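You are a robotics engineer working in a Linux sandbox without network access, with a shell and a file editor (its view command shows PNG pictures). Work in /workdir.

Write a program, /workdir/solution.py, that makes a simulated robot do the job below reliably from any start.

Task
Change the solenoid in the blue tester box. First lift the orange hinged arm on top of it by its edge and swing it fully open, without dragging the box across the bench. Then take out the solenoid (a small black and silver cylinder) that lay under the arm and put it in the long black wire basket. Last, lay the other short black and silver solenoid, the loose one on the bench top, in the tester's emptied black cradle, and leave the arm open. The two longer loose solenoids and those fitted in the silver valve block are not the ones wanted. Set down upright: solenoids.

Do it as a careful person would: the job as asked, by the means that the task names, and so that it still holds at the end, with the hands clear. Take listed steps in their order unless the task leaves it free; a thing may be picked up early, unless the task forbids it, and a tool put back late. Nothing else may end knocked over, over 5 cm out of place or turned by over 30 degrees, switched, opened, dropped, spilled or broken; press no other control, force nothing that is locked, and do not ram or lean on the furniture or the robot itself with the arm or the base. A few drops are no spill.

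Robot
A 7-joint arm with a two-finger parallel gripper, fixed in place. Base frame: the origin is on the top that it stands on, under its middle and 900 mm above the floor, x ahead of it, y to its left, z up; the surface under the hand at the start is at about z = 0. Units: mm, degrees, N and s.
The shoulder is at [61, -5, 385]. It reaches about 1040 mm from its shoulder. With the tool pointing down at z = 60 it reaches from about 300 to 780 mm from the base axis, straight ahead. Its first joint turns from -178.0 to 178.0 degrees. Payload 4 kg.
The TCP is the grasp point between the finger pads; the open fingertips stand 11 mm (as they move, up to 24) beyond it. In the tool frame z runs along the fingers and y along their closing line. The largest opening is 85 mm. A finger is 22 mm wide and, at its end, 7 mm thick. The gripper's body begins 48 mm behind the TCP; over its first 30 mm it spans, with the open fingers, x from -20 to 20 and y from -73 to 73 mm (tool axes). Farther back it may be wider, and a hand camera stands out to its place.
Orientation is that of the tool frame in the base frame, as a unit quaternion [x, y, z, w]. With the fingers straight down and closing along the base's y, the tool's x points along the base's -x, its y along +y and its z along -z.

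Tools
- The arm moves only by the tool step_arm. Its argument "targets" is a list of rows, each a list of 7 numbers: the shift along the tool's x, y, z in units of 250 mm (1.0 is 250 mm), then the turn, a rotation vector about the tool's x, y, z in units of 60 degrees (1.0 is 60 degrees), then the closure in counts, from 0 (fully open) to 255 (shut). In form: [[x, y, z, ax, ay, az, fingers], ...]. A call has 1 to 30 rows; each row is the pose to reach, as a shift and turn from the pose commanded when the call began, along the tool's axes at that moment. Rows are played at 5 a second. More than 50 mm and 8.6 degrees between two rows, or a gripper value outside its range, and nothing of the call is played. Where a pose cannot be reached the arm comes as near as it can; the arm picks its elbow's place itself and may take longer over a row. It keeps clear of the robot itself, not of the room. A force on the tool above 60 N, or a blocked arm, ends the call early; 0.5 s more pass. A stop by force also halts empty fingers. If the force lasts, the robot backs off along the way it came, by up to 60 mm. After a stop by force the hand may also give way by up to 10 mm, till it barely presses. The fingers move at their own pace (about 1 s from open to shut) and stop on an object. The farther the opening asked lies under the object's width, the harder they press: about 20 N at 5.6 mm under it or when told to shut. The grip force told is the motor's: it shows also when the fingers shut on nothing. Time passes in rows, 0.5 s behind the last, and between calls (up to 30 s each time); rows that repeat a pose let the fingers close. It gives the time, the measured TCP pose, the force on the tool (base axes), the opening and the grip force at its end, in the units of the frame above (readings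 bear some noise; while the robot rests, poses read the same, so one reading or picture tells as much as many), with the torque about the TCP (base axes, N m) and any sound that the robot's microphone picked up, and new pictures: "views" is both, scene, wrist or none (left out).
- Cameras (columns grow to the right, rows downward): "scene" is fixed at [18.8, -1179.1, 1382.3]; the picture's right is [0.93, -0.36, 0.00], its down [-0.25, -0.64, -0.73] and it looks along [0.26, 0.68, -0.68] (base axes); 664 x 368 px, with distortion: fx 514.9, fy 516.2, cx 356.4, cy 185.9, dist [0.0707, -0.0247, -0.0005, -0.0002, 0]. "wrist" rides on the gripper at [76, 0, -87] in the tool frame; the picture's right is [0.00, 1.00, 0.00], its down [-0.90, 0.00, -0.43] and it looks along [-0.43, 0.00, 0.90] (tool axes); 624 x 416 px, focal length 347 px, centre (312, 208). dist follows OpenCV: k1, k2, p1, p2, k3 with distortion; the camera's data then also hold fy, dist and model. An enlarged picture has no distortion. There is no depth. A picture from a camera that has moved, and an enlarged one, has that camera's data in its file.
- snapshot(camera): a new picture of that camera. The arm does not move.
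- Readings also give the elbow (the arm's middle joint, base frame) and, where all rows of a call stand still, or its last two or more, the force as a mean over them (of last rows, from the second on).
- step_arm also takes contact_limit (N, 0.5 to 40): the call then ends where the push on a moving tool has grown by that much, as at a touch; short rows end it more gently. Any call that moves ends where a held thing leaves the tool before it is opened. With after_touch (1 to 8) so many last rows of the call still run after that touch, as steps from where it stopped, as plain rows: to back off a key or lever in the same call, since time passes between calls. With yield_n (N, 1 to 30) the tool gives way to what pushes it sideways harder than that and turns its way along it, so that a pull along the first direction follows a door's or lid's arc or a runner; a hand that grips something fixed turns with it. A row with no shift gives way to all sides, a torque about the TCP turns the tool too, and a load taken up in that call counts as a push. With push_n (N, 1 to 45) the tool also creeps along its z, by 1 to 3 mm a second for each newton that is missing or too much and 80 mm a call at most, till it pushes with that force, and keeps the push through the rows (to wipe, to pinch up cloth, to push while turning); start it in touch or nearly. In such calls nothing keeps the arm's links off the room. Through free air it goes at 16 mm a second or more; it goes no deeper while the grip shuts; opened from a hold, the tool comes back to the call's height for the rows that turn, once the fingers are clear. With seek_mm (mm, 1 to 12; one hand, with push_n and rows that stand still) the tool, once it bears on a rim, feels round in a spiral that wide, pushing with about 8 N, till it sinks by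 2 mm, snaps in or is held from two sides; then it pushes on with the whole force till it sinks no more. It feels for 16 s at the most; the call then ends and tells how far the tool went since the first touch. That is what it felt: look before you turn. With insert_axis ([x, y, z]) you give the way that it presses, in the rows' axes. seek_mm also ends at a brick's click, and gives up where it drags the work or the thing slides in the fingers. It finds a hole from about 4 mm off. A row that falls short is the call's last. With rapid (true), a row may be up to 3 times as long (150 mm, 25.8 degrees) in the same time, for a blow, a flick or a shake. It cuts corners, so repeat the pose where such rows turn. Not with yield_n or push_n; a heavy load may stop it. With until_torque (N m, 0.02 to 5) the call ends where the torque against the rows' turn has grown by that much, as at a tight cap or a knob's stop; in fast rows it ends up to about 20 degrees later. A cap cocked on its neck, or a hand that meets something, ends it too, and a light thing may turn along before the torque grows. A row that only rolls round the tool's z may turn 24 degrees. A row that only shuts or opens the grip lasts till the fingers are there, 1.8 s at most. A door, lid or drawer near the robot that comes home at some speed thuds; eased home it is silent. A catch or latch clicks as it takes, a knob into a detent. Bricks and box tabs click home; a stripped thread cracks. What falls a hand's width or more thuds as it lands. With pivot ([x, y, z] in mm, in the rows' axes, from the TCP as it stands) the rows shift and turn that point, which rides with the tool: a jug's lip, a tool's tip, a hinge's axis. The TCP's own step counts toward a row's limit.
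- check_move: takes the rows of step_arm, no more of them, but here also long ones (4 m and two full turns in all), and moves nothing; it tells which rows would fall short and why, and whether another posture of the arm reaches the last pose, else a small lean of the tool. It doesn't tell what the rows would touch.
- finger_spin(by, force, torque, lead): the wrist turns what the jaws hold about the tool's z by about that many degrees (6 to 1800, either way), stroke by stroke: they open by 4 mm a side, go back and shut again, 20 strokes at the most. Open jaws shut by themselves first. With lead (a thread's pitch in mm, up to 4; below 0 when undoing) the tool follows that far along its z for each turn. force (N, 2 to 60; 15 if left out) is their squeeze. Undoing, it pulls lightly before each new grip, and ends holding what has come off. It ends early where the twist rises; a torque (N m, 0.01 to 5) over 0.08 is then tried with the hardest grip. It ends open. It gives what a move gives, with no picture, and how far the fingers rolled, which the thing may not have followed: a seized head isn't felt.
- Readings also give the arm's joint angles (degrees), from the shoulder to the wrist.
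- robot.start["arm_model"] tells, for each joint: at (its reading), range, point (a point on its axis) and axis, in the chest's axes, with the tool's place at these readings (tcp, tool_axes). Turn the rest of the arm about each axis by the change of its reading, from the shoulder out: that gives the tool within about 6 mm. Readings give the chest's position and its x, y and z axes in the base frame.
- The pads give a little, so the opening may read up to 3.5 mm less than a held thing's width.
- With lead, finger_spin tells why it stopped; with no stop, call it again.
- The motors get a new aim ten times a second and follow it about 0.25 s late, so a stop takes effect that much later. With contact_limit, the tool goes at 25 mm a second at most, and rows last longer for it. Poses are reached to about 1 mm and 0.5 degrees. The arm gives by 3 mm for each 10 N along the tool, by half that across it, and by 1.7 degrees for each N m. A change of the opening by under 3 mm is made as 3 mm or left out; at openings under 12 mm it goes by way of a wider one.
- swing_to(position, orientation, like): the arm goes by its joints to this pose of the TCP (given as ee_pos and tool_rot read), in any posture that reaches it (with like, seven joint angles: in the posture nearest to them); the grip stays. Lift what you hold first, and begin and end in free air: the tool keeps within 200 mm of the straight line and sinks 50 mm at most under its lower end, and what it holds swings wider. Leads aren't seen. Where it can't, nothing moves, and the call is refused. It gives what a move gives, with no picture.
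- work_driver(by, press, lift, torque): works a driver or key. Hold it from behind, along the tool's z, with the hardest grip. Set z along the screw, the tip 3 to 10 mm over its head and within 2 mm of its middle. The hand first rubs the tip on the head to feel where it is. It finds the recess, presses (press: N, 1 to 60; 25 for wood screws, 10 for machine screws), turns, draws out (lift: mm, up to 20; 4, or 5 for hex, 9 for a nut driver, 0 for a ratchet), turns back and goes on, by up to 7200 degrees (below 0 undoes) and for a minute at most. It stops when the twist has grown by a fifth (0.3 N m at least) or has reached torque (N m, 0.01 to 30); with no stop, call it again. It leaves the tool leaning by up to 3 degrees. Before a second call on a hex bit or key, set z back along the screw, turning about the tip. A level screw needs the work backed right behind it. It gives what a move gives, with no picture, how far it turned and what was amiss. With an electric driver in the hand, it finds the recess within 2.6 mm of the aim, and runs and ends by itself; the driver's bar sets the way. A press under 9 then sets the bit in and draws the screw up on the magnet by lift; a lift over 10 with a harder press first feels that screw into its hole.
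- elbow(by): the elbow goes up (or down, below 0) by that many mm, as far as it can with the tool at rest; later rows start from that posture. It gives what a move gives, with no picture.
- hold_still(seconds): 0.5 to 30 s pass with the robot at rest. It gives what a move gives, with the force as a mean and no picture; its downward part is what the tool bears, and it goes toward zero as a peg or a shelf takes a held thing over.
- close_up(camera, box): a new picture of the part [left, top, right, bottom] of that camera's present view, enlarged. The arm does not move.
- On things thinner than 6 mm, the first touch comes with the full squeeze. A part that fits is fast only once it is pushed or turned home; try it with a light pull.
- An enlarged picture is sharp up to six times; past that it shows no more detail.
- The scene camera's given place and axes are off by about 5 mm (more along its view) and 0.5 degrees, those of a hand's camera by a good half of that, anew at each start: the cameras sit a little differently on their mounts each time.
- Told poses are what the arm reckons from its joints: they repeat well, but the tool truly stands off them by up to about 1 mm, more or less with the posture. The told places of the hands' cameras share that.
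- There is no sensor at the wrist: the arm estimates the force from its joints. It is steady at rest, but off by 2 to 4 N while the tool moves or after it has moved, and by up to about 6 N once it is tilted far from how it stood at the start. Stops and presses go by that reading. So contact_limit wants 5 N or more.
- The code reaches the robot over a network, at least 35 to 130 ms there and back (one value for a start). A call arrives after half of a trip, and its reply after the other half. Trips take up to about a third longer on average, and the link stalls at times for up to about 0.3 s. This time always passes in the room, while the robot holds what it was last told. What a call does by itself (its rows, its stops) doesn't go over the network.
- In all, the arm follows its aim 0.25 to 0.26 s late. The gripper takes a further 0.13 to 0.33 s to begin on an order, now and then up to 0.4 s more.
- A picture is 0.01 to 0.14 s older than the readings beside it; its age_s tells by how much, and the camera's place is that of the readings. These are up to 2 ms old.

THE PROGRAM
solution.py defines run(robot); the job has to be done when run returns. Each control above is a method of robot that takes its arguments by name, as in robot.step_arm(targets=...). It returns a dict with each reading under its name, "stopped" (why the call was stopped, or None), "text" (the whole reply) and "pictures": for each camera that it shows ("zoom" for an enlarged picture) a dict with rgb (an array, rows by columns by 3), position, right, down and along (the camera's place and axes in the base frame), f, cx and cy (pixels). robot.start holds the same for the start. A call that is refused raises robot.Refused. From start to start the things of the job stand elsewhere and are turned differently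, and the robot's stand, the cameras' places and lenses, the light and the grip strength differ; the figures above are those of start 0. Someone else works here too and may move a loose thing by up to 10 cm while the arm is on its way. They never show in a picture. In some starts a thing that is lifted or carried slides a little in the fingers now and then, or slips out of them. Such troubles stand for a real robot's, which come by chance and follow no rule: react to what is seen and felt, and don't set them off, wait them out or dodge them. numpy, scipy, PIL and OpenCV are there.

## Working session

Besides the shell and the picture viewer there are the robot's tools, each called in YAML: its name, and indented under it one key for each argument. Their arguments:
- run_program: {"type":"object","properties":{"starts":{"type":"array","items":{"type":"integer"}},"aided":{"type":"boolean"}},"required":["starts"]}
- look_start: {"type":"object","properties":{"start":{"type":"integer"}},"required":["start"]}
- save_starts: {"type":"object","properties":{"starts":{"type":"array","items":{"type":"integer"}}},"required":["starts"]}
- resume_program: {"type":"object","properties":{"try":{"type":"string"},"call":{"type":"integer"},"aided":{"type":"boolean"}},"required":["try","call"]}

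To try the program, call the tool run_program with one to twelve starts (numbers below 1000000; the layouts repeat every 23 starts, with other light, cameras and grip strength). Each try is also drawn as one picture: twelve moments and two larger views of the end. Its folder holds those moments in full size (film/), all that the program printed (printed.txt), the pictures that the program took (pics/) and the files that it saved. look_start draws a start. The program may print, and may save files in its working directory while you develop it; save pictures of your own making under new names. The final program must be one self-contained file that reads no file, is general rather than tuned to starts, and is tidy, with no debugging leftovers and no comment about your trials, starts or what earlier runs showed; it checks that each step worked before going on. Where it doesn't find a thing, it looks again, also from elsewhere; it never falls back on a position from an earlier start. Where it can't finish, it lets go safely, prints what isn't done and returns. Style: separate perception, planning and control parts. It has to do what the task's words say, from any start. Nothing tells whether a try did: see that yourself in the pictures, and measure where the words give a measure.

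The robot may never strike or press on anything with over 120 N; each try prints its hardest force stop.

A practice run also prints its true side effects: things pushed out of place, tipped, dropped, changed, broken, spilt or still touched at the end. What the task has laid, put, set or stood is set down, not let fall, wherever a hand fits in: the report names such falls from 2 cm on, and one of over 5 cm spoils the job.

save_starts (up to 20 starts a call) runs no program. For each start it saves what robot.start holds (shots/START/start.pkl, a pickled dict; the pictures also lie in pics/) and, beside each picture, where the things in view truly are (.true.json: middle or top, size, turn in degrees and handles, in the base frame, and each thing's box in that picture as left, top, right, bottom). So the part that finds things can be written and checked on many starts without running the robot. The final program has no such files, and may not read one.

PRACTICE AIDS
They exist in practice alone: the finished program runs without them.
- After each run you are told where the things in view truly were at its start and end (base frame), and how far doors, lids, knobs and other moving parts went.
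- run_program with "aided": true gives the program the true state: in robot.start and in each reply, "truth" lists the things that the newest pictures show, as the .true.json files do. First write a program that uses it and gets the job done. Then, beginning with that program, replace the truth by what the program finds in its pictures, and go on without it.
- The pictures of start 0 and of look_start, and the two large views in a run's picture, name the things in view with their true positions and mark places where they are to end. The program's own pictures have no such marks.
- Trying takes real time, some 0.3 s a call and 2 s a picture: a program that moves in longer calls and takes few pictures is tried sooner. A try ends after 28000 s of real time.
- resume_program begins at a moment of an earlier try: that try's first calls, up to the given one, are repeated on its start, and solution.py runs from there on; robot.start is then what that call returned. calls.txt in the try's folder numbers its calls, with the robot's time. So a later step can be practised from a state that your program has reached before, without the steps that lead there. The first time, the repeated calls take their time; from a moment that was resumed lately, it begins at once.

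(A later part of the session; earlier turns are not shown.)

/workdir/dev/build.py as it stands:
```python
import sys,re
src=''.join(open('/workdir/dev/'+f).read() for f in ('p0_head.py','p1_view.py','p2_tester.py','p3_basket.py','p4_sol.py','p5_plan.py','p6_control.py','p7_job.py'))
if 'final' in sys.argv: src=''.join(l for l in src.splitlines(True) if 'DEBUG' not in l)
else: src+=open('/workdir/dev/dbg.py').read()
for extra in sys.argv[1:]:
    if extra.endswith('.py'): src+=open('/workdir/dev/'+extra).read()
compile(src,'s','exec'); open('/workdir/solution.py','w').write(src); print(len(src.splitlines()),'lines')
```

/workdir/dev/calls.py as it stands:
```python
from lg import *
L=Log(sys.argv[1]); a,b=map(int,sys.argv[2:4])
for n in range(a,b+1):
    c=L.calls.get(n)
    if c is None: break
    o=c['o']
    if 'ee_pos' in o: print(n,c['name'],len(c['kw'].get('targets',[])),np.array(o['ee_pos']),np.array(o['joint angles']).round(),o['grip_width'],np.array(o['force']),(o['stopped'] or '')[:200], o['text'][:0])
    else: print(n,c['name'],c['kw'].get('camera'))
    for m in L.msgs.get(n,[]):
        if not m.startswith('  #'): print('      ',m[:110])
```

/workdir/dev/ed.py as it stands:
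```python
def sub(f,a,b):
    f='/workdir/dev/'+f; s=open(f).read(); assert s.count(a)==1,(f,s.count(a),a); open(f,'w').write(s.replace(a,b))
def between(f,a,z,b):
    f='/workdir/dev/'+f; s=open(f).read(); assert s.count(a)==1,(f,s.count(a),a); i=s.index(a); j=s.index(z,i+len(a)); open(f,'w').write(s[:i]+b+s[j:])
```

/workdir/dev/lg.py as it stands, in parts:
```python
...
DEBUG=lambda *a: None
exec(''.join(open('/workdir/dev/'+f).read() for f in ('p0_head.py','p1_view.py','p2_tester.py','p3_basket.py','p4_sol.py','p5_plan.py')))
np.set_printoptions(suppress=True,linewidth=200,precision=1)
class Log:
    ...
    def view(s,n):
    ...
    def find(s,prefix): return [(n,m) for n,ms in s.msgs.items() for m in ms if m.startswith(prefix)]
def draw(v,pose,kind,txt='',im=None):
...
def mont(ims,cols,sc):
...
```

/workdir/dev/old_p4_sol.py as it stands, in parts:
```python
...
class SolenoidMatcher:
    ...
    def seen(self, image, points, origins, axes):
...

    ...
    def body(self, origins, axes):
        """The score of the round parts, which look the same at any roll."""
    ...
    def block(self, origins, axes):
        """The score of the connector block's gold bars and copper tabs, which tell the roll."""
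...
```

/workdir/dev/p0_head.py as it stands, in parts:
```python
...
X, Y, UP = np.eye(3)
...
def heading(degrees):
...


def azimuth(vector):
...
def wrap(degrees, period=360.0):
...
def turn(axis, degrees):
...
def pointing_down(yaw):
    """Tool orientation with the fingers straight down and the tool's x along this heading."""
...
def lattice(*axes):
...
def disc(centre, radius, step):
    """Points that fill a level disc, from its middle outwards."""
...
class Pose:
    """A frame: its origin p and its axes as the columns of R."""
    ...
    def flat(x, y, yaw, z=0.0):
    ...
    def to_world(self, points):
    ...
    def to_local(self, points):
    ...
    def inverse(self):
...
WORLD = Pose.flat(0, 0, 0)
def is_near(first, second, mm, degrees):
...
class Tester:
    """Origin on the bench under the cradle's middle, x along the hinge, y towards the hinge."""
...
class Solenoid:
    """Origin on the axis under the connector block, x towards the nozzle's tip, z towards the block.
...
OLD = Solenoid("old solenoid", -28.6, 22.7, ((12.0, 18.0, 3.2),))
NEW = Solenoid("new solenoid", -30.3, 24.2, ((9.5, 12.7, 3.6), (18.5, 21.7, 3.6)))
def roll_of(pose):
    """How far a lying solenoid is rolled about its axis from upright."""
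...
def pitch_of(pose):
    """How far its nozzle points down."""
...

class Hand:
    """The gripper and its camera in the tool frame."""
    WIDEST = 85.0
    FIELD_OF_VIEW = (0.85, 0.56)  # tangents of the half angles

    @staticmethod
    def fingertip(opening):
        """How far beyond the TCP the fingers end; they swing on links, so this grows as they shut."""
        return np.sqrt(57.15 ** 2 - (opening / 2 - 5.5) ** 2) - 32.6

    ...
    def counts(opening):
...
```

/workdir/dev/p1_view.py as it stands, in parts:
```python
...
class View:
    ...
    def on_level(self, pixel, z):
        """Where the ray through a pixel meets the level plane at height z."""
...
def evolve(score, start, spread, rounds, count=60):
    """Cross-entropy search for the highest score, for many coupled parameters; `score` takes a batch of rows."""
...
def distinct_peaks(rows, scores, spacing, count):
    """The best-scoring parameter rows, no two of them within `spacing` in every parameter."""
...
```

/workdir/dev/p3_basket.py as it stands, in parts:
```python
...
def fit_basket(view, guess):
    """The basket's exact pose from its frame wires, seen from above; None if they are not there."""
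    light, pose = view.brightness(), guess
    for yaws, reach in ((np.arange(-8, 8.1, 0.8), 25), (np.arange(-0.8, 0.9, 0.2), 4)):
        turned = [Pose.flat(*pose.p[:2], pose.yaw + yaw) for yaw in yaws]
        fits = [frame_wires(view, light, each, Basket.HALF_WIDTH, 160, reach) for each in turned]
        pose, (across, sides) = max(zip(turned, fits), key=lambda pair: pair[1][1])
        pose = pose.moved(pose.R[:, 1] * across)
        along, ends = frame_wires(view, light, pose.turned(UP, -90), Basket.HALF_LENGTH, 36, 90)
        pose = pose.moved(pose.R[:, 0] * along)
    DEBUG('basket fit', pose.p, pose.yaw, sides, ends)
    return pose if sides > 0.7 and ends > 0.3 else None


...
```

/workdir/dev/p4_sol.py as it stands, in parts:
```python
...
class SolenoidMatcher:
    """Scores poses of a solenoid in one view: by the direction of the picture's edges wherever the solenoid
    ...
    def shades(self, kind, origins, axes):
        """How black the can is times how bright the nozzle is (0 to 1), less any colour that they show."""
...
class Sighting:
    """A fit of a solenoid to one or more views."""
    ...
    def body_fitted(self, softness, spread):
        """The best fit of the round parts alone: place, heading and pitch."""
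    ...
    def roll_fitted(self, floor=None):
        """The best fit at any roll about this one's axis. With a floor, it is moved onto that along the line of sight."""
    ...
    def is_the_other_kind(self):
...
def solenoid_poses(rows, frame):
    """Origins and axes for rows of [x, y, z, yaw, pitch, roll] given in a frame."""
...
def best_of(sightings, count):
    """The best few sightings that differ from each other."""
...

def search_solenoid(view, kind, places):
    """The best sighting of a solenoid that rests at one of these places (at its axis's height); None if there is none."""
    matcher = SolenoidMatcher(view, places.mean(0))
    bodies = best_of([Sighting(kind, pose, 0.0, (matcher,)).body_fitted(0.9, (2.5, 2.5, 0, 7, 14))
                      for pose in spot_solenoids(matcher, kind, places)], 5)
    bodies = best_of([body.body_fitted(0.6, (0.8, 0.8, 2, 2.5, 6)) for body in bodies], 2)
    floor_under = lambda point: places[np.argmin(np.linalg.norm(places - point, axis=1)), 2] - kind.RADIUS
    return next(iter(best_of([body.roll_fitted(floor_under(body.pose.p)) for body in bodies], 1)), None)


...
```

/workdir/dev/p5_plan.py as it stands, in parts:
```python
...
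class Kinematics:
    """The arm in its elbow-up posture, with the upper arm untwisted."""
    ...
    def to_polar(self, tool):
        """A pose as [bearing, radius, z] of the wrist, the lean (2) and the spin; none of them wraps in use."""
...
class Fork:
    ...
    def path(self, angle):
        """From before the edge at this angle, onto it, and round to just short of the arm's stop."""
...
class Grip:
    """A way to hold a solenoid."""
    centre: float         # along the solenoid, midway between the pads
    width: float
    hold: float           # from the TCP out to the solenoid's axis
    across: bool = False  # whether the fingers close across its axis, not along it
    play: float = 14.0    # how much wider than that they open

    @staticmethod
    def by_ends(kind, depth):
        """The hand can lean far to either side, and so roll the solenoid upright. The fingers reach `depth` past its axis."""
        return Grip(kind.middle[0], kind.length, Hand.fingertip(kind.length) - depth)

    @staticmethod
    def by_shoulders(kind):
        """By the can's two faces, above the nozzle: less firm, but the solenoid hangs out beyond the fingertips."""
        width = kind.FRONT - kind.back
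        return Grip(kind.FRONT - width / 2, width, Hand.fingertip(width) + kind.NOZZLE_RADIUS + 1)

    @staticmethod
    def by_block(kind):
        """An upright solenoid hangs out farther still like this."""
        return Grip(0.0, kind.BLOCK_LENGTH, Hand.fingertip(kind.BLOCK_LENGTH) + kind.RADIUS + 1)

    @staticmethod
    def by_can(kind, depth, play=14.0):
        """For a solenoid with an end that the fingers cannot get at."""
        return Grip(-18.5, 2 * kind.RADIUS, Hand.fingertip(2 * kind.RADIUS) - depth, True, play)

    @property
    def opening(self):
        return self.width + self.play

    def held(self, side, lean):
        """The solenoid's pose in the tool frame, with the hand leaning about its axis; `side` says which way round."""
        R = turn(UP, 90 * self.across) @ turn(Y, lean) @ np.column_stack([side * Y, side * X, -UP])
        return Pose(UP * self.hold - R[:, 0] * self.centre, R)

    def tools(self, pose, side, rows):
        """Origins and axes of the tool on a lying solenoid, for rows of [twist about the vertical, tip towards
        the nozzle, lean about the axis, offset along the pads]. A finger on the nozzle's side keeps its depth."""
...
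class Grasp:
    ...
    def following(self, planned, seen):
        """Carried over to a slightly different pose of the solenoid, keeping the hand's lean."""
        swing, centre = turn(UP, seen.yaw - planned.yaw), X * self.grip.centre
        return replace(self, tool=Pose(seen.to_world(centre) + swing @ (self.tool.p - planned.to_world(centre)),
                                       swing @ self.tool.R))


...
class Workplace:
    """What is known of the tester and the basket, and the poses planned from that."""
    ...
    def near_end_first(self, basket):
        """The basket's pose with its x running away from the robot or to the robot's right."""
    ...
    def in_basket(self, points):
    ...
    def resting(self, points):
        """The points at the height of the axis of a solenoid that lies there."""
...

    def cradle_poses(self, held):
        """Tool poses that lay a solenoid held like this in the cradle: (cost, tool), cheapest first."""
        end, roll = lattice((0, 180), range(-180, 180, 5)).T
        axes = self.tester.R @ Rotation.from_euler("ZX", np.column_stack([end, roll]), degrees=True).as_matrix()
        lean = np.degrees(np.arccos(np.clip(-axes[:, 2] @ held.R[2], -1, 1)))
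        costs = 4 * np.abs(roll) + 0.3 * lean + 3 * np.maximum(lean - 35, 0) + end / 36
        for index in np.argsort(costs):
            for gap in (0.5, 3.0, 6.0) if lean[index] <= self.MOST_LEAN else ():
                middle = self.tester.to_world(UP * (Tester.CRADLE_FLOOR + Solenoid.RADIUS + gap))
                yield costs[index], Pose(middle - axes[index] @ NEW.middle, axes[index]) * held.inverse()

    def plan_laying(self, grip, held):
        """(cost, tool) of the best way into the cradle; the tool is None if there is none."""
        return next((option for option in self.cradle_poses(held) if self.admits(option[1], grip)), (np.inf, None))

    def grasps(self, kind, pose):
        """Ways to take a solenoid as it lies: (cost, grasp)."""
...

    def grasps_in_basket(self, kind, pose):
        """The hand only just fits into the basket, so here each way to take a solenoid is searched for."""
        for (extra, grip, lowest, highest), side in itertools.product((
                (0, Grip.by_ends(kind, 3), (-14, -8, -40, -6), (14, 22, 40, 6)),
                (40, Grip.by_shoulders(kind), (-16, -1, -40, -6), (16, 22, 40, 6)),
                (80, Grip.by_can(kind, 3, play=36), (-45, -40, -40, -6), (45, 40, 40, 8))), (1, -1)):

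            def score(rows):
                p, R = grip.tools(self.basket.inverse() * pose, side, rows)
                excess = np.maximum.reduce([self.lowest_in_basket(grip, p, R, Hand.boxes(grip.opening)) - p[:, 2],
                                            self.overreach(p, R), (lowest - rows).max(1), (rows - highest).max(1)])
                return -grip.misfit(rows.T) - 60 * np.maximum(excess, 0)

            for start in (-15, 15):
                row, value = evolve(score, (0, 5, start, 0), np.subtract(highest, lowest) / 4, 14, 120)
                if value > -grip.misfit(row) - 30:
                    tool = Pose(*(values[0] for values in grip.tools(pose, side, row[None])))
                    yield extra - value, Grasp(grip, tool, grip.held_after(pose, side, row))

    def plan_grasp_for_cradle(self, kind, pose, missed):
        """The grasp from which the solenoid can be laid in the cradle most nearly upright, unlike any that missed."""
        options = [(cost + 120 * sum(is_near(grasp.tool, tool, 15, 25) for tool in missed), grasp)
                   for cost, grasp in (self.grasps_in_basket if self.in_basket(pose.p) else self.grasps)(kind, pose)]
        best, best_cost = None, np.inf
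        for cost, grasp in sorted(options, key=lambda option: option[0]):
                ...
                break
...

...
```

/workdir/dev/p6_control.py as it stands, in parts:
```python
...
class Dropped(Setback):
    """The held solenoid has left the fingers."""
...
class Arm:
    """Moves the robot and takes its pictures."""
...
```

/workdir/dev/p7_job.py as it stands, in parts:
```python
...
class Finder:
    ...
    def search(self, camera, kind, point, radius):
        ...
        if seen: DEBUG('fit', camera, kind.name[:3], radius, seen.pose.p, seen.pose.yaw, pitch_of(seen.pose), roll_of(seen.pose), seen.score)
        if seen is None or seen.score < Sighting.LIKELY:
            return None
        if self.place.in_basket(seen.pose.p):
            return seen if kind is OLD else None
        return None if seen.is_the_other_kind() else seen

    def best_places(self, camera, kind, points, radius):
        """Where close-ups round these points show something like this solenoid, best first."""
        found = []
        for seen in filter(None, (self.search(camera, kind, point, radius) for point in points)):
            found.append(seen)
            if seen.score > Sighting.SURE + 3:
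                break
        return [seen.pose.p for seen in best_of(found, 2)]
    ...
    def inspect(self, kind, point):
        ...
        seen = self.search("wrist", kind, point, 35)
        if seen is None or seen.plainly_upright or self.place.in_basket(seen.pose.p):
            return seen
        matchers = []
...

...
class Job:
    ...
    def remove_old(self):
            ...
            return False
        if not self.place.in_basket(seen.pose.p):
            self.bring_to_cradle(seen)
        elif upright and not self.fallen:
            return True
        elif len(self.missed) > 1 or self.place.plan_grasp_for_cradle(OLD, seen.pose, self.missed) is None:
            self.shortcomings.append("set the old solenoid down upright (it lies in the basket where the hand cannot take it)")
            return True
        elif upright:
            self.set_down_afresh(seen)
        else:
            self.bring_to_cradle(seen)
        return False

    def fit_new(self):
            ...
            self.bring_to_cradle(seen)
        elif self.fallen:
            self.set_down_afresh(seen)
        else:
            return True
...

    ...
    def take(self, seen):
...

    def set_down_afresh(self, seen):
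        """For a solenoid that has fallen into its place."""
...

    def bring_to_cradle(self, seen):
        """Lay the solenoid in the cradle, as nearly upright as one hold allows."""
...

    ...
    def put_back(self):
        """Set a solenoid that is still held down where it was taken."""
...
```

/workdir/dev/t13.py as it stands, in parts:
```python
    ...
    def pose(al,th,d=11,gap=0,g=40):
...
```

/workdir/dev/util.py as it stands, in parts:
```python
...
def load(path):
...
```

View /workdir/m.png

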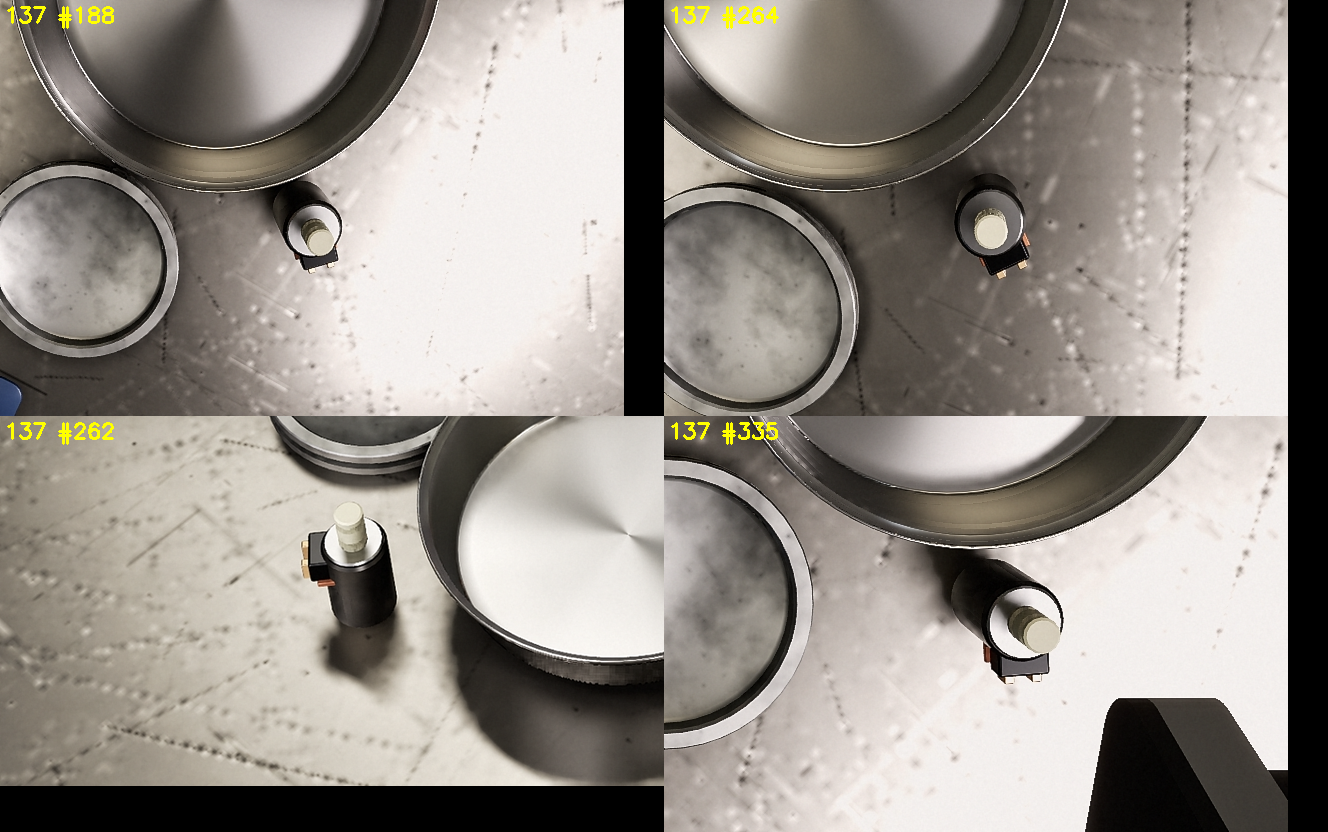

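```bash
cd /workdir/dev; export OMP_NUM_THREADS=1 OPENBLAS_NUM_THREADS=1; cat > t41.py <<'E'
from lg import *
def standing(matcher,kind,places):
    rows=np.pad(places+UP*(-kind.RADIUS-kind.back),((0,0),(0,3)))+[0,0,0,0,-90,0]
    sc=matcher.score(kind,*solenoid_poses(rows,WORLD),1.6,False)
    out=[]
    for row in distinct_peaks(rows,sc,(5,5,1,1,1,1),3):
        o,a=solenoid_poses(row[None],WORLD); pose=Pose(o[0],a[0])
        r,v=evolve(lambda rows: matcher.score(kind,*solenoid_poses(rows,pose),0.6,False),np.zeros(6),(0,1.5,1.5,0,0,0),5,36)
        o,a=solenoid_poses(r[None],pose)
        out.append(Sighting(kind,Pose(o[0],a[0]),v,(matcher,)))
    b=best_of(out,1)[0]
    return b.score,b.roll_fitted(b.pose.p[2]+kind.back)
if __name__=='__main__':
  L=Log('023_start137'); P=np.array([419,155,12.]); ims=[]
  for n in (184,188,193,228,262,264,286,335,274):
    v=L.view(n); m=SolenoidMatcher(v,P); t=time.time()
    b,s=standing(m,NEW,disc(P+[10,-8,0],35,3))
    print(n,round(b,1),s.pose.p,round(pitch_of(s.pose)),round(azimuth(s.pose.R[:,2])),round(s.score,1),'shade',m.shades(NEW,s.pose.p[None],s.pose.R[None]),round(time.time()-t,2))
    ims.append(draw(v,s.pose,NEW,f'{n} {s.score:.0f}'))
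  mont(ims,3,.66)
E
python t41.py
```

```text
184 31.2 [423.2 158.2  30.4] -90 -130 37.0 shade [0.6] 0.47
188 31.9 [423.3 158.3  30.5] -90 -129 36.8 shade [0.6] 0.36
193 32.0 [423.3 158.1  30.4] -90 -130 36.3 shade [0.6] 0.31
228 31.3 [422.9 158.2  30.6] -89 -130 33.2 shade [0.7] 0.32
262 35.2 [429.  153.6  30.5] -89 -131 49.4 shade [0.8] 0.41
264 31.4 [422.9 158.5  30.6] -89 -130 47.7 shade [0.8] 0.48
286 32.7 [423.  158.4  30.8] -89 -130 49.3 shade [0.7] 0.4
335 29.3 [423.3 158.2  30.4] -90 -130 42.8 shade [0.8] 0.43
274 28.3 [422.2 158.3  30.4] -89 -131 45.3 shade [0.6] 0.41
```

```bash
cd /workdir/dev; export OMP_NUM_THREADS=1 OPENBLAS_NUM_THREADS=1; python - <<'E'
from ed import *
sub('p4_sol.py','''def search_solenoid(view, kind, places):''','''def spot_standing(matcher, kind, places):
    """The likeliest sighting, at no particular roll, of a solenoid that stands on its back at one of these places."""
    def best(places, softness):
        rows = np.pad(places, ((0, 0), (0, 3))) + [0, 0, 0, 0, -90, 0]
        scores = matcher.score(kind, *solenoid_poses(rows, WORLD), softness, False)
        return Sighting(kind, Pose(places[np.argmax(scores)], turn(Y, -90)), scores.max(), (matcher,))

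    return best(disc(best(places - UP * (kind.RADIUS + kind.back), 1.6).pose.p, 4, 0.8), 0.6)


def search_solenoid(view, kind, places):''')
sub('p4_sol.py','''    bodies = best_of([body.body_fitted(0.6, (0.8, 0.8, 2, 2.5, 6)) for body in bodies], 2)
''','''    bodies = [body.body_fitted(0.6, (0.8, 0.8, 2, 2.5, 6)) for body in bodies]
    bodies = best_of(bodies + [spot_standing(matcher, kind, places)], 2)
''')
E
cat > t42.py <<'E'
from lg import *
import re,os
tot=0; hits=[]
runs=sorted(os.path.basename(d) for d in glob.glob('/workdir/runs/02[23]_*'))[int(sys.argv[1])::2]
for run in runs:
    L=Log(run); W=Workplace(None); W.tester=L.tester
    for n,m in L.find('basket fit')[:1]:
        p=m.replace('[',' ').replace(']',' ').split(); W.basket=Pose.flat(float(p[2]),float(p[3]),float(p[5]))
    for n,m in L.find('fit '):
        p=m.replace('[',' ').replace(']',' ').split(); kind=OLD if p[2]=='old' else NEW; rad=float(p[3]); old=float(p[-1])
        v=L.view(n); c=v.on_level(v.size/2-.5,12.); c=v.on_level(v.size/2-.5,W.resting(np.array(list(map(float,p[4:7]))))[2])
        places=W.resting(disc(c,rad,3)); mt=SolenoidMatcher(v,places.mean(0))
        b=spot_standing(mt,kind,places); tot+=1
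        if b.score>17:
            s=b.roll_fitted(b.pose.p[2]+kind.back)
            if s.score>23 and s.score>old-4: print(run,n,p[1],p[2],'body',round(b.score,1),'standing',round(s.score,1),s.pose.p,round(pitch_of(s.pose)),'| lying',old,flush=True)
print('views',tot)
E
timeout 560 python t42.py 0 > /tmp/a0 & timeout 560 python t42.py 1 > /tmp/a1; wait; cat /tmp/a0 /tmp/a1
```

```text
views 128
023_start137 188 wrist new body 31.2 standing 36.7 [423.3 158.2  30.4] -90 | lying 17.8
023_start137 190 wrist new body 32.9 standing 38.6 [423.3 158.1  30.4] -90 | lying 19.0
023_start137 196 wrist new body 31.2 standing 37.8 [423.4 158.2  30.6] -89 | lying 14.9
023_start137 228 wrist new body 29.8 standing 33.3 [422.9 158.1  30.5] -89 | lying 18.9
023_start137 262 scene new body 34.0 standing 49.4 [429.  153.6  30.5] -89 | lying 37.4
023_start137 264 wrist new body 31.2 standing 47.7 [422.9 158.4  30.7] -88 | lying 17.1
023_start137 274 wrist new body 26.9 standing 45.3 [422.2 158.4  30.4] -89 | lying 18.6
023_start137 277 scene new body 35.0 standing 50.1 [429.1 153.7  30.5] -89 | lying 35.4
023_start137 286 wrist new body 30.1 standing 49.3 [423.1 158.4  30.8] -89 | lying 17.4
023_start137 300 scene new body 33.8 standing 49.4 [429.  153.6  30.5] -89 | lying 36.5
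023_start137 318 scene new body 33.8 standing 48.9 [429.  153.7  30.5] -89 | lying 35.6
023_start137 335 wrist new body 28.1 standing 42.6 [423.3 158.2  30.4] -90 | lying 20.1
023_start137 340 scene new body 33.7 standing 50.1 [429.1 153.7  30.4] -89 | lying 36.2
023_start137 343 wrist new body 32.7 standing 48.6 [422.8 158.2  30.7] -89 | lying 18.4
023_start137 357 scene new body 33.1 standing 47.5 [429.  153.7  30.5] -89 | lying 34.5
views 315
```

```bash
cd /workdir/dev; export OMP_NUM_THREADS=1 OPENBLAS_NUM_THREADS=1; python - <<'E'
from ed import *
sub('p0_head.py','''class Hand:
''','''def stands_on_end(pose):
    return pitch_of(pose) < -65


class Hand:
''')
sub('p5_plan.py','''    @property
    def opening(self):
        return self.width + self.play
''','''    @staticmethod
    def by_nozzle(kind):
        """For a solenoid that stands on its back."""
        return Grip(kind.FRONT + 3, 2 * kind.NOZZLE_RADIUS, Hand.fingertip(2 * kind.NOZZLE_RADIUS), True, 18.0)

    @property
    def opening(self):
        return self.width + self.play
''')
sub('p5_plan.py','''        swing, centre = turn(UP, seen.yaw - planned.yaw), X * self.grip.centre
''','''        swing = turn(UP, Rotation.from_matrix(seen.R @ planned.R.T).as_rotvec(degrees=True)[2])
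        centre = X * self.grip.centre
''')
between('p5_plan.py','    def cradle_poses(self, held):','    def plan_laying(self','''    def cradle_poses(self, held):
        """Tool poses that lay a solenoid held like this in the cradle: (cost, tool), cheapest first.
        One that is held end on is set on its back's rim, half way over."""
        end, pitch, roll = lattice((0, 180), (0, -45), range(-180, 180, 5)).T
        axes = self.tester.R @ Rotation.from_euler("ZYX", np.column_stack([end, pitch, roll]), degrees=True).as_matrix()
        lean = np.degrees(np.arccos(np.clip(-axes[:, 2] @ held.R[2], -1, 1)))
        costs = 4 * np.abs(roll) + 10 * np.abs(pitch) + 0.3 * lean + 3 * np.maximum(lean - 35, 0) + end / 36
        heights = heading(np.abs(pitch))[:, :2] @ (Solenoid.RADIUS, NEW.length / 2)
        for index in np.argsort(costs):
            for gap in (0.5, 3.0, 6.0) if lean[index] <= self.MOST_LEAN else ():
                middle = self.tester.to_world(UP * (Tester.CRADLE_FLOOR + heights[index] + gap))
                yield costs[index], Pose(middle - axes[index] @ NEW.middle, axes[index]) * held.inverse()

''')
sub('p5_plan.py','''    def grasps_in_basket(self, kind, pose):''','''    def grasps_on_end(self, kind, pose):
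        """Ways to take a standing solenoid; best with the fingers to either side of its block."""
        grip = Grip.by_nozzle(kind)
        for spin, slant in lattice(range(-180, 180, 15), range(-20, 21, 10)):
            R = pointing_down(azimuth(pose.R[:, 2]) + spin) @ turn(Y, slant)
            tool = Pose(pose.to_world(X * (grip.centre + 0.2 * abs(slant))) - R[:, 2] * grip.hold, R)
            yield 2 * abs(slant) + abs(wrap(spin, 180)), Grasp(grip, tool, tool.inverse() * pose)

    def grasps_in_basket(self, kind, pose):''')
sub('p5_plan.py','''        options = [(cost + 120 * sum(is_near(grasp.tool, tool, 15, 25) for tool in missed), grasp)
                   for cost, grasp in (self.grasps_in_basket if self.in_basket(pose.p) else self.grasps)(kind, pose)]
''','''        grasps = self.grasps_on_end if stands_on_end(pose) else self.grasps_in_basket if self.in_basket(pose.p) else self.grasps
        options = [(cost + 120 * sum(is_near(grasp.tool, tool, 15, 25) for tool in missed), grasp)
                   for cost, grasp in grasps(kind, pose)]
''')
sub('p7_job.py','''        return None if seen.is_the_other_kind() else seen
''','''        return seen if stands_on_end(seen.pose) or not seen.is_the_other_kind() else None
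''')
sub('p7_job.py','''        if seen is None or seen.plainly_upright or self.place.in_basket(seen.pose.p):
''','''        if seen is None or seen.plainly_upright or stands_on_end(seen.pose) or self.place.in_basket(seen.pose.p):
''')
sub('p7_job.py','''        if not self.place.in_basket(seen.pose.p):
            self.bring_to_cradle(seen)
        elif upright and not self.fallen:
            return True
        elif len(self.missed) > 1 or self.place.plan_grasp_for_cradle(OLD, seen.pose, self.missed) is None:
            self.shortcomings.append("set the old solenoid down upright (it lies in the basket where the hand cannot take it)")
            return True
        elif upright:
            self.set_down_afresh(seen)
        else:
            self.bring_to_cradle(seen)
        return False
''','''        if self.place.in_basket(seen.pose.p):
            if upright:
                if self.fallen:
                    print("The old solenoid fell into the basket; it lies upright there.")
                return True
            if len(self.missed) > 1 or self.place.plan_grasp_for_cradle(OLD, seen.pose, self.missed) is None:
                self.shortcomings.append("turn the old solenoid upright (it lies in the basket where the hand cannot take it)")
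                return True
        self.bring_to_cradle(seen)
        return False
''')
sub('p7_job.py','''        elif self.fallen:
            self.set_down_afresh(seen)
''','''        elif self.fallen:  # it has dropped into its place: set it down properly
            self.take(seen)
            self.put_back()
''')
between('p7_job.py','    def set_down_afresh(self, seen):','    def bring_to_cradle(self','')
sub('p4_sol.py','''    """The best sighting of a solenoid that rests at one of these places (at its axis's height); None if there is none."""''','''    """The best sighting of a solenoid that rests at one of these places, which are at the height of a lying one's axis."""''')
sub('p4_sol.py','''    return next(iter(best_of([body.roll_fitted(floor_under(body.pose.p)) for body in bodies], 1)), None)''','''    return best_of([body.roll_fitted(floor_under(body.pose.p)) for body in bodies], 1)[0]''')
sub('p7_job.py','''        if seen: DEBUG('fit\'''','''        DEBUG('fit\'''')
sub('p7_job.py','''        if seen is None or seen.score < Sighting.LIKELY:
            return None
        if self''','''        if seen.score < Sighting.LIKELY:
            return None
        if self''')
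E
cat > t43.py <<'E'
from lg import *
import os
s=pickle.load(open('/workdir/shots/22/start.pkl','rb'))
rng=np.random.default_rng(0)
for run in ('023_start137','023_start133','023_start138'):
    L=Log(run); W=Workplace(Kinematics(L.calls[0]['o'])); W.tester=L.tester
    n,m=L.find('basket fit')[0]; p=m.replace('[',' ').replace(']',' ').split(); W.basket=W.near_end_first(Pose.flat(float(p[2]),float(p[3]),float(p[5])))
    for k in range(10):
        where=['bench','top','base','basket','basket'][k%5]
        p={'bench':W.tester.to_world([rng.uniform(-100,200),rng.uniform(-350,-120),0]),'top':W.tester.to_world([rng.choice([-1,1])*rng.uniform(68,98),rng.uniform(-65,0),0]),'base':W.tester.to_world([rng.uniform(-30,30),0,0]),'basket':W.basket.to_world([rng.uniform(-110,-50),rng.uniform(-25,25),0])}[where]
        p=W.resting(p)-UP*(12+NEW.back); pose=Pose(p,turn(UP,rng.uniform(0,360))@turn(Y,-90)); t=time.time()
        g=W.plan_grasp_for_cradle(NEW,pose,[])
        if g is None: print(run,where,'none'); continue
        c,tool=W.plan_laying(g.grip,g.held); q=W.tester.inverse()*tool*g.held
        print(run,where,'pick',W.arm.to_polar(g.tool)[3:],'lay',round(c),W.arm.to_polar(tool)[3:],'sol',q.p,round(pitch_of(q)),round(roll_of(q)),'closing',(W.tester.inverse()*tool).R[:,1],round(time.time()-t,1))
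E
python t43.py; python build.py
```

```text
023_start137 bench pick [ 1.  10.  -5.5] lay 460 [ 23.   26.4 138.9] sol [  2.2   0.  109.4] -45 0 closing [ 0.  1. -0.] 0.1
023_start137 top pick [  -9.     4.4 -116.3] lay 460 [ 23.   26.4 -41.1] sol [  2.2   0.  109.4] -45 0 closing [ 0. -1. -0.] 0.1
023_start137 base pick [10.  -0.1 89.7] lay 460 [ 23.   26.4 -41.1] sol [  2.2   0.  109.4] -45 0 closing [-0. -1.  0.] 0.1
023_start137 basket none
023_start137 basket none
023_start137 bench pick [  -9.     4.4 -116. ] lay 460 [ 23.   26.4 -41.1] sol [  2.2   0.  109.4] -45 0 closing [-0. -1.  0.] 0.1
023_start137 top pick [ -7.2  -7.  -45.9] lay 460 [ 23.   26.4 -41.1] sol [  2.2  -0.  109.4] -45 0 closing [-0. -1.  0.] 0.1
023_start137 base pick [ -9.9  -1.2 -83.3] lay 460 [ 23.   26.4 -41.1] sol [  2.2   0.  109.4] -45 0 closing [ 0. -1. -0.] 0.1
023_start137 basket none
023_start137 basket none
023_start133 bench pick [ -4.7  -8.8 -28.2] lay 460 [ 19.5  29.  -33.9] sol [  2.2  -0.  109.4] -45 0 closing [ 0. -1. -0.] 0.1
023_start133 top pick [10.   0.6 93.2] lay 460 [ 19.5  29.  -33.9] sol [  2.2  -0.  109.4] -45 0 closing [ 0. -1. -0.] 0.1
023_start133 base pick [  -6.     8.  -143.1] lay 460 [ 19.5  29.  -33.9] sol [  2.2  -0.  109.4] -45 0 closing [ 0. -1. -0.] 0.1
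023_start133 basket none
023_start133 basket none
023_start133 bench pick [ 0.3 10.  -1.5] lay 460 [ 19.5  29.  146.1] sol [  2.2  -0.  109.4] -45 0 closing [ 0.  1. -0.] 0.1
023_start133 top pick [  4.2   9.1 155.1] lay 460 [ 19.5  29.  -33.9] sol [  2.2  -0.  109.4] -45 0 closing [ 0. -1.  0.] 0.1
023_start133 base pick [ 5.1 -8.6 30.9] lay 460 [ 19.5  29.  -33.9] sol [  2.2  -0.  109.4] -45 0 closing [ 0. -1. -0.] 0.1
023_start133 basket none
023_start133 basket none
023_start138 bench pick [-4.   9.2 23.6] lay 505 [29.4 38.4 28.7] sol [  2.2  -0.  109.4] -45 0 closing [ 0.7 -0.3 -0.7] 0.1
023_start138 top pick [  9.1   4.1 114.3] lay 460 [ 27.1  22.1 -50.8] sol [  2.2   0.  109.4] -45 0 closing [-0. -1.  0.] 0.1
023_start138 base pick [ 0.3 10.  -1.6] lay 460 [ 27.1  22.1 129.2] sol [  2.2  -0.  109.4] -45 0 closing [0. 1. 0.] 0.1
023_start138 basket pick [ 9.7 -2.6 75.1] lay 460 [ 27.1  22.1 -50.8] sol [  2.2  -0.  109.4] -45 0 closing [-0. -1.  0.] 0.1
023_start138 basket pick [ 0.  -0.  68.8] lay 493 [33.1 30.5 -2.3] sol [  2.2   0.  109.4] -45 0 closing [ 0.5 -0.7 -0.5] 0.1
023_start138 bench pick [ 9.9  1.7 99.7] lay 496 [38.5 24.9 42.8] sol [  2.2  -0.  109.4] -45 0 closing [ 0.7  0.  -0.7] 0.1
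023_start138 top pick [ 9.9 -1.2 83. ] lay 460 [ 27.1  22.1 -50.8] sol [  2.2   0.  109.4] -45 0 closing [-0. -1.  0.] 0.1
023_start138 base pick [  -9.5    3.  -107.6] lay 460 [ 27.1  22.1 -50.8] sol [  2.2  -0.  109.4] -45 0 closing [ 0. -1. -0.] 0.1
023_start138 basket pick [   0.    -0.  -108.6] lay 498 [-43.3  12.3  89.1] sol [ -2.2  -0.  114.9] -45 0 closing [-0.2  1.  -0.2] 0.1
023_start138 basket pick [  9.7   2.5 -75.6] lay 488 [26.5 34.2 57. ] sol [  2.2   0.  109.4] -45 0 closing [ 0.7  0.3 -0.7] 0.1
2053 lines
```

```bash
cd /workdir/dev; python calls.py 023_start137 178 185; sed -n '178,186p' ../runs/023_start137/calls.txt | cut -c1-150; cat > res.py <<'E'

def _run(robot, RUN='023_start137', N=183, FIRST=2, HINT=dict(new=[425,217,220.])):
    L=_pk.load(open(f'/workdir/runs/{RUN}/log.pkl','rb')); first=[l for l in L if l.get('name')=='start'][0]
    start=dict(first['o']); start['pictures']={k:{**p,'rgb':cv2.imdecode(p['rgb'],1)} for k,p in first['pics'].items()}
    now=robot.start; robot.start=start; job=Job(robot); job.arm.reading=now
    for l in L:
        if l.get('n',0)>N: break
        p=l.get('msg','').replace('[',' ').replace(']',' ').split()
        if p[:1]==['tester']: job.place.tester=Pose.flat(*map(float,p[1:4])); job.arm.camera_error=np.array(list(map(float,p[4:10])))
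        if p[:2]==['basket','fit']: job.place.basket=job.place.near_end_first(Pose.flat(float(p[2]),float(p[3]),float(p[5])))
    job.basket_in_doubt=False; job.steps=job.steps[FIRST:]
    for k,v in HINT.items(): job.last_seen[NEW if k=='new' else OLD]=np.array(v)
    job.run()
E
python build.py res.py
```

```text
178 step_arm 8 [400.6  96.4  25.6] [-10.  56. -14. 116. -16.  20. 134.] 53.9 [-1.5  2.2  1.9]  
       grip 53.9 20.4
179 step_arm 7 [400.   97.3  75.4] [-10.  49. -14. 117. -16.  26. 131.] 53.9 [-0.6  1.9 -0.7]  
180 step_arm 21 [425.  217.5 232.4] [ 11.  27.  -2. 114. -37.  42.  58.] 44.4 [-1.3  1.5 -0.6] stopped in row 16: the held thing left the tool; the commanded pose is now the measured one 
       stop stopped in row 16: the held thing left the tool; the command [425.0 217.5 232.4] [-1.3 1.5 -0.6]
       SETBACK the solenoid slipped out of the fingers
181 step_arm 2 [424.5 217.2 250.5] [ 12.  25.  -2. 113. -35.  44.  56.] 44.4 [-0.9  1.3  1.4]  
182 step_arm 4 [424.6 217.2 250.5] [ 12.  25.  -2. 113. -35.  44.  56.] 84.4 [-0.8  1.3  1.5]  
183 step_arm 6 [397.3 209.6 249.8] [ 51.  24.  26. 110. -14.  49.  14.] 84.4 [-0.9  2.3  1.9]  
184 close_up wrist
       fit wrist new 35 [415.3 219.5 19.2] -63.2 3.06 -179.5 17.9
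185 snapshot wrist
178 361.8 s step_arm
179 363.7 s step_arm
180 367.3 s step_arm
181 368.3 s step_arm
182 370.4 s step_arm
183 372.2 s step_arm
184 372.3 s close_up
185 373.6 s snapshot
186 373.8 s close_up
2066 lines
```

resume_program:
  try: "023_start137"
  call: 183

```text
start 137: the program ran to its end; ended at 438 s after 34 calls; force stops 0; side effects: none; picture: runs/024_start137/film.png
truly, at the start (base frame, mm): probe arm middle [370.0, 474.0, 115.0], turned to 0.1 degrees (shut -9.0, open 106.0); spare solenoid middle [378.0, 450.0, 94.0], turned 0.0 degrees; mesh basket top [779.0, 474.0, 5.0], turned -171.0 degrees; lock-up solenoid middle [367.0, 100.0, 16.0], turned -127.0 degrees; tester cradle top [370.0, 450.0, 79.0], turned 0.0 degrees; solenoid tester middle [370.0, 450.0, 60.0], turned 0.0 degrees
truly, at the end (base frame, mm): probe arm middle [370.0, 528.0, 152.0], turned to 106.0 degrees (shut -9.0, open 106.0); spare solenoid middle [682.0, 471.0, 19.0], turned 7.0 degrees; lock-up solenoid middle [377.0, 449.0, 94.0], turned 1.0 degrees; tester cradle top [370.0, 450.0, 79.0], turned 0.0 degrees; solenoid tester middle [370.0, 450.0, 60.0], turned 0.0 degrees; tester on key middle [410.0, 369.0, 35.0], slid to -0.0 (shut 0.0, open 2.0); test key middle [450.0, 369.0, 35.0], slid to -0.0 (shut 0.0, open 2.0); solenoid tester plug middle [330.0, 743.0, 200.0], turned 0.0 degrees; solenoid tester cord middle [333.0, 656.0, 38.0]; servo cover middle [350.0, 230.0, 6.0], turned 0.0 degrees; steel parts dish middle [479.0, 238.0, 21.0], turned -28.0 degrees; bath heat key middle [90.0, 406.0, 45.0], slid to -0.0 (shut 0.0, open 2.0); funnel middle [210.0, 230.0, 63.0], turned 0.0 degrees; bath lid middle [-10.0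, 500.0, 205.0], turned 0.0 degrees
truly, parts that move: probe arm turns from -9 (shut) to 106 (open) degrees: 0.1 at the start, 0.1 to 106 on the way, 106 at the end; tester on key slides from 0 (shut) to 2 (open) mm: -0 at the start, -0 to -0 on the way, -0 at the end; test key slides from 0 (shut) to 2 (open) mm: -0 at the start, -0 to -0 on the way, -0 at the end; pliers handle turns from 0 (shut) to 24 (open) degrees: -0 at the start, -0 to -0 on the way, -0 at the end; bath heat key slides from 0 (shut) to 2 (open) mm: -0 at the start, -0 to -0 on the way, -0 at the end
Done: the old solenoid is in the basket, the new one in the cradle, and the orange arm is open.
```

```bash
cd /workdir; cat runs/024_start137/debug.txt | grep -v "^  #" | cut -c1-110; python dev/build.py
```

```text
fit wrist new 35 [433.1 191.7 19.3] 125.3 -12.9 -143.9 17.9
fit wrist new 50 [380.2 204.3 20.0] -162.9 -11.3 175.4 18.6
fit wrist new 50 [380.4 204.1 19.8] -163.2 -11.2 177.8 20.2
fit wrist new 50 [423.3 158.3 30.4] -55.0 -89.4 104.5 38.1
fit wrist new 35 [423.1 158.7 31.1] -56.5 -88.3 106.3 48.5
grasp 497.6 10.4 [11.7 -16.2 -144.1]
confirm [422.1 158.7 29.4] -116.5 -89.1 166.3 58.3
  joint [422.4 158.8 29.1] -55.1 -88.0 104.9 48.8
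grip 9.90 21.8
refit [-0.3 0.6] 0.30 0.47
in hand [-1.6 0.4 -5.5] [0.3 -7.9 4.6] 24.0
   rolled 18.5 34.8
   slid [1.3 0.2 -3.8]
cradle short 1.39 0.00 [0.9 0.8 2.6]
fit wrist new 35 [380.2 448.9 92.1] 1.37 0.81 0.45 57.7
kinds 43.9 58.1
refit [-0.3 0.3] 0.30 0.78
arm 107.0 0.97
2053 lines
```

View /workdir/runs/024_start137/film.png

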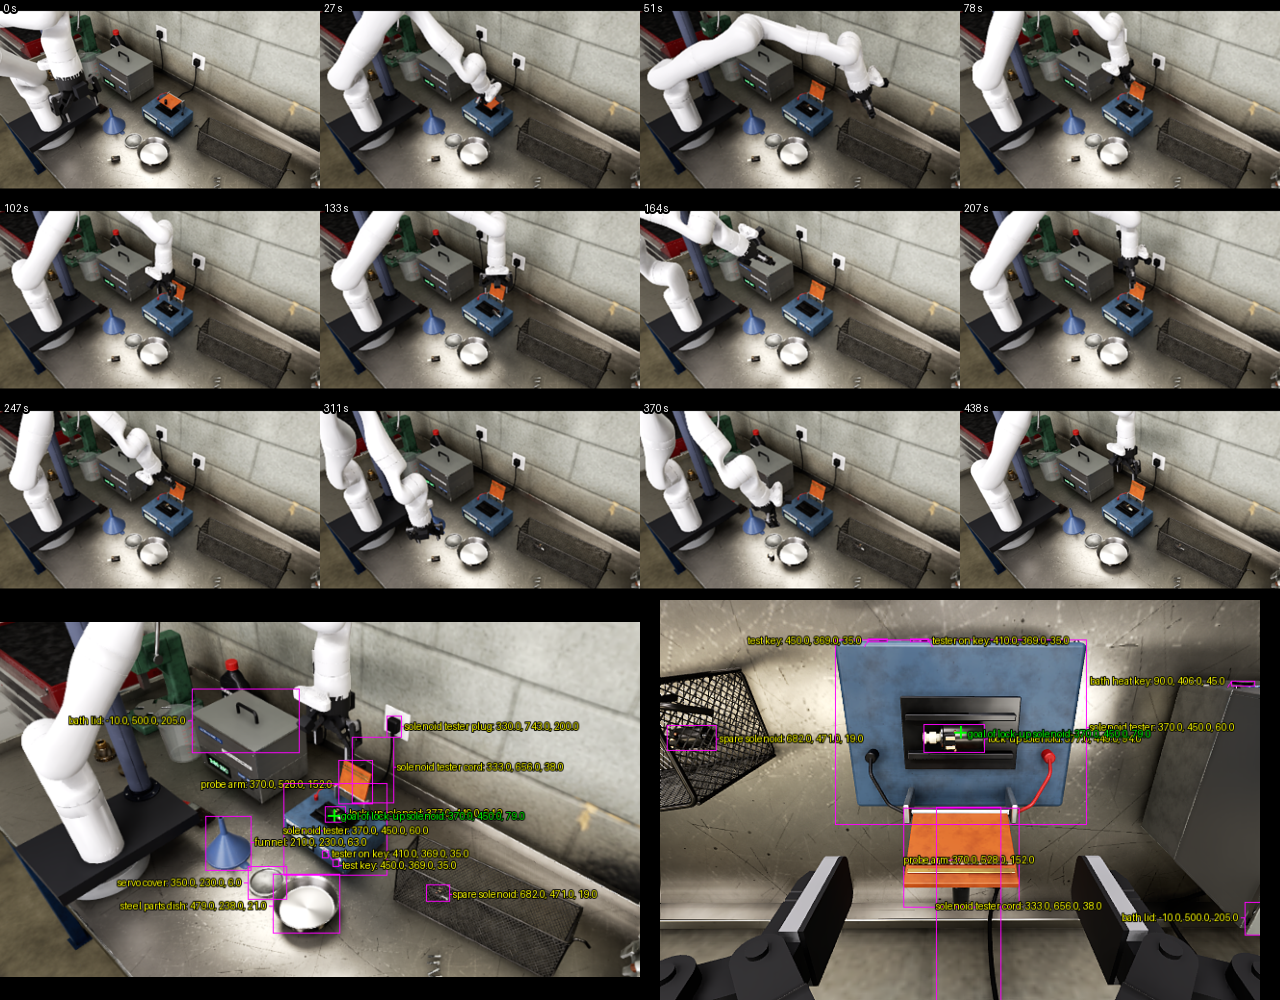

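```bash
cd /workdir/dev; cat > fuzz.py <<'E'

_play0=Arm.play; _job0=_run
def _run(robot):
    rng=np.random.default_rng(int(abs(robot.start['ee_pos'][0]*10+robot.start['ee_pos'][2]*1000))); job=Job(robot); left={OLD:2,NEW:3}
    def play(self,poses,**options):
        if self.held_width is not None and not options and len(poses)>=9 and left[job.taken]>0 and rng.random()<0.8:
            k=int(rng.integers(1,len(poses)-3))
            if not job.place.in_basket(poses[min(k+2,len(poses)-1)].p):
                left[job.taken]-=1; here=self.tool; wide=Hand.counts(self.opening+12)
                rows=[[*(here.to_local(p.p)/250).tolist(),*(Rotation.from_matrix(here.R.T@p.R).as_rotvec(degrees=True)/60).tolist(),self.closure if i<k else wide] for i,p in enumerate(poses[:k+5])]
                self.reading=self.robot.step_arm(targets=rows,views='none'); self.closure=wide; self.held_width=None
                DEBUG('TESTDROP',job.taken.name,self.tool.p)
                raise Dropped('test drop')
        return _play0(self,poses,**options)
    Arm.play=play
    job.run()
E
python build.py fuzz.py
```

```text
2069 lines
```

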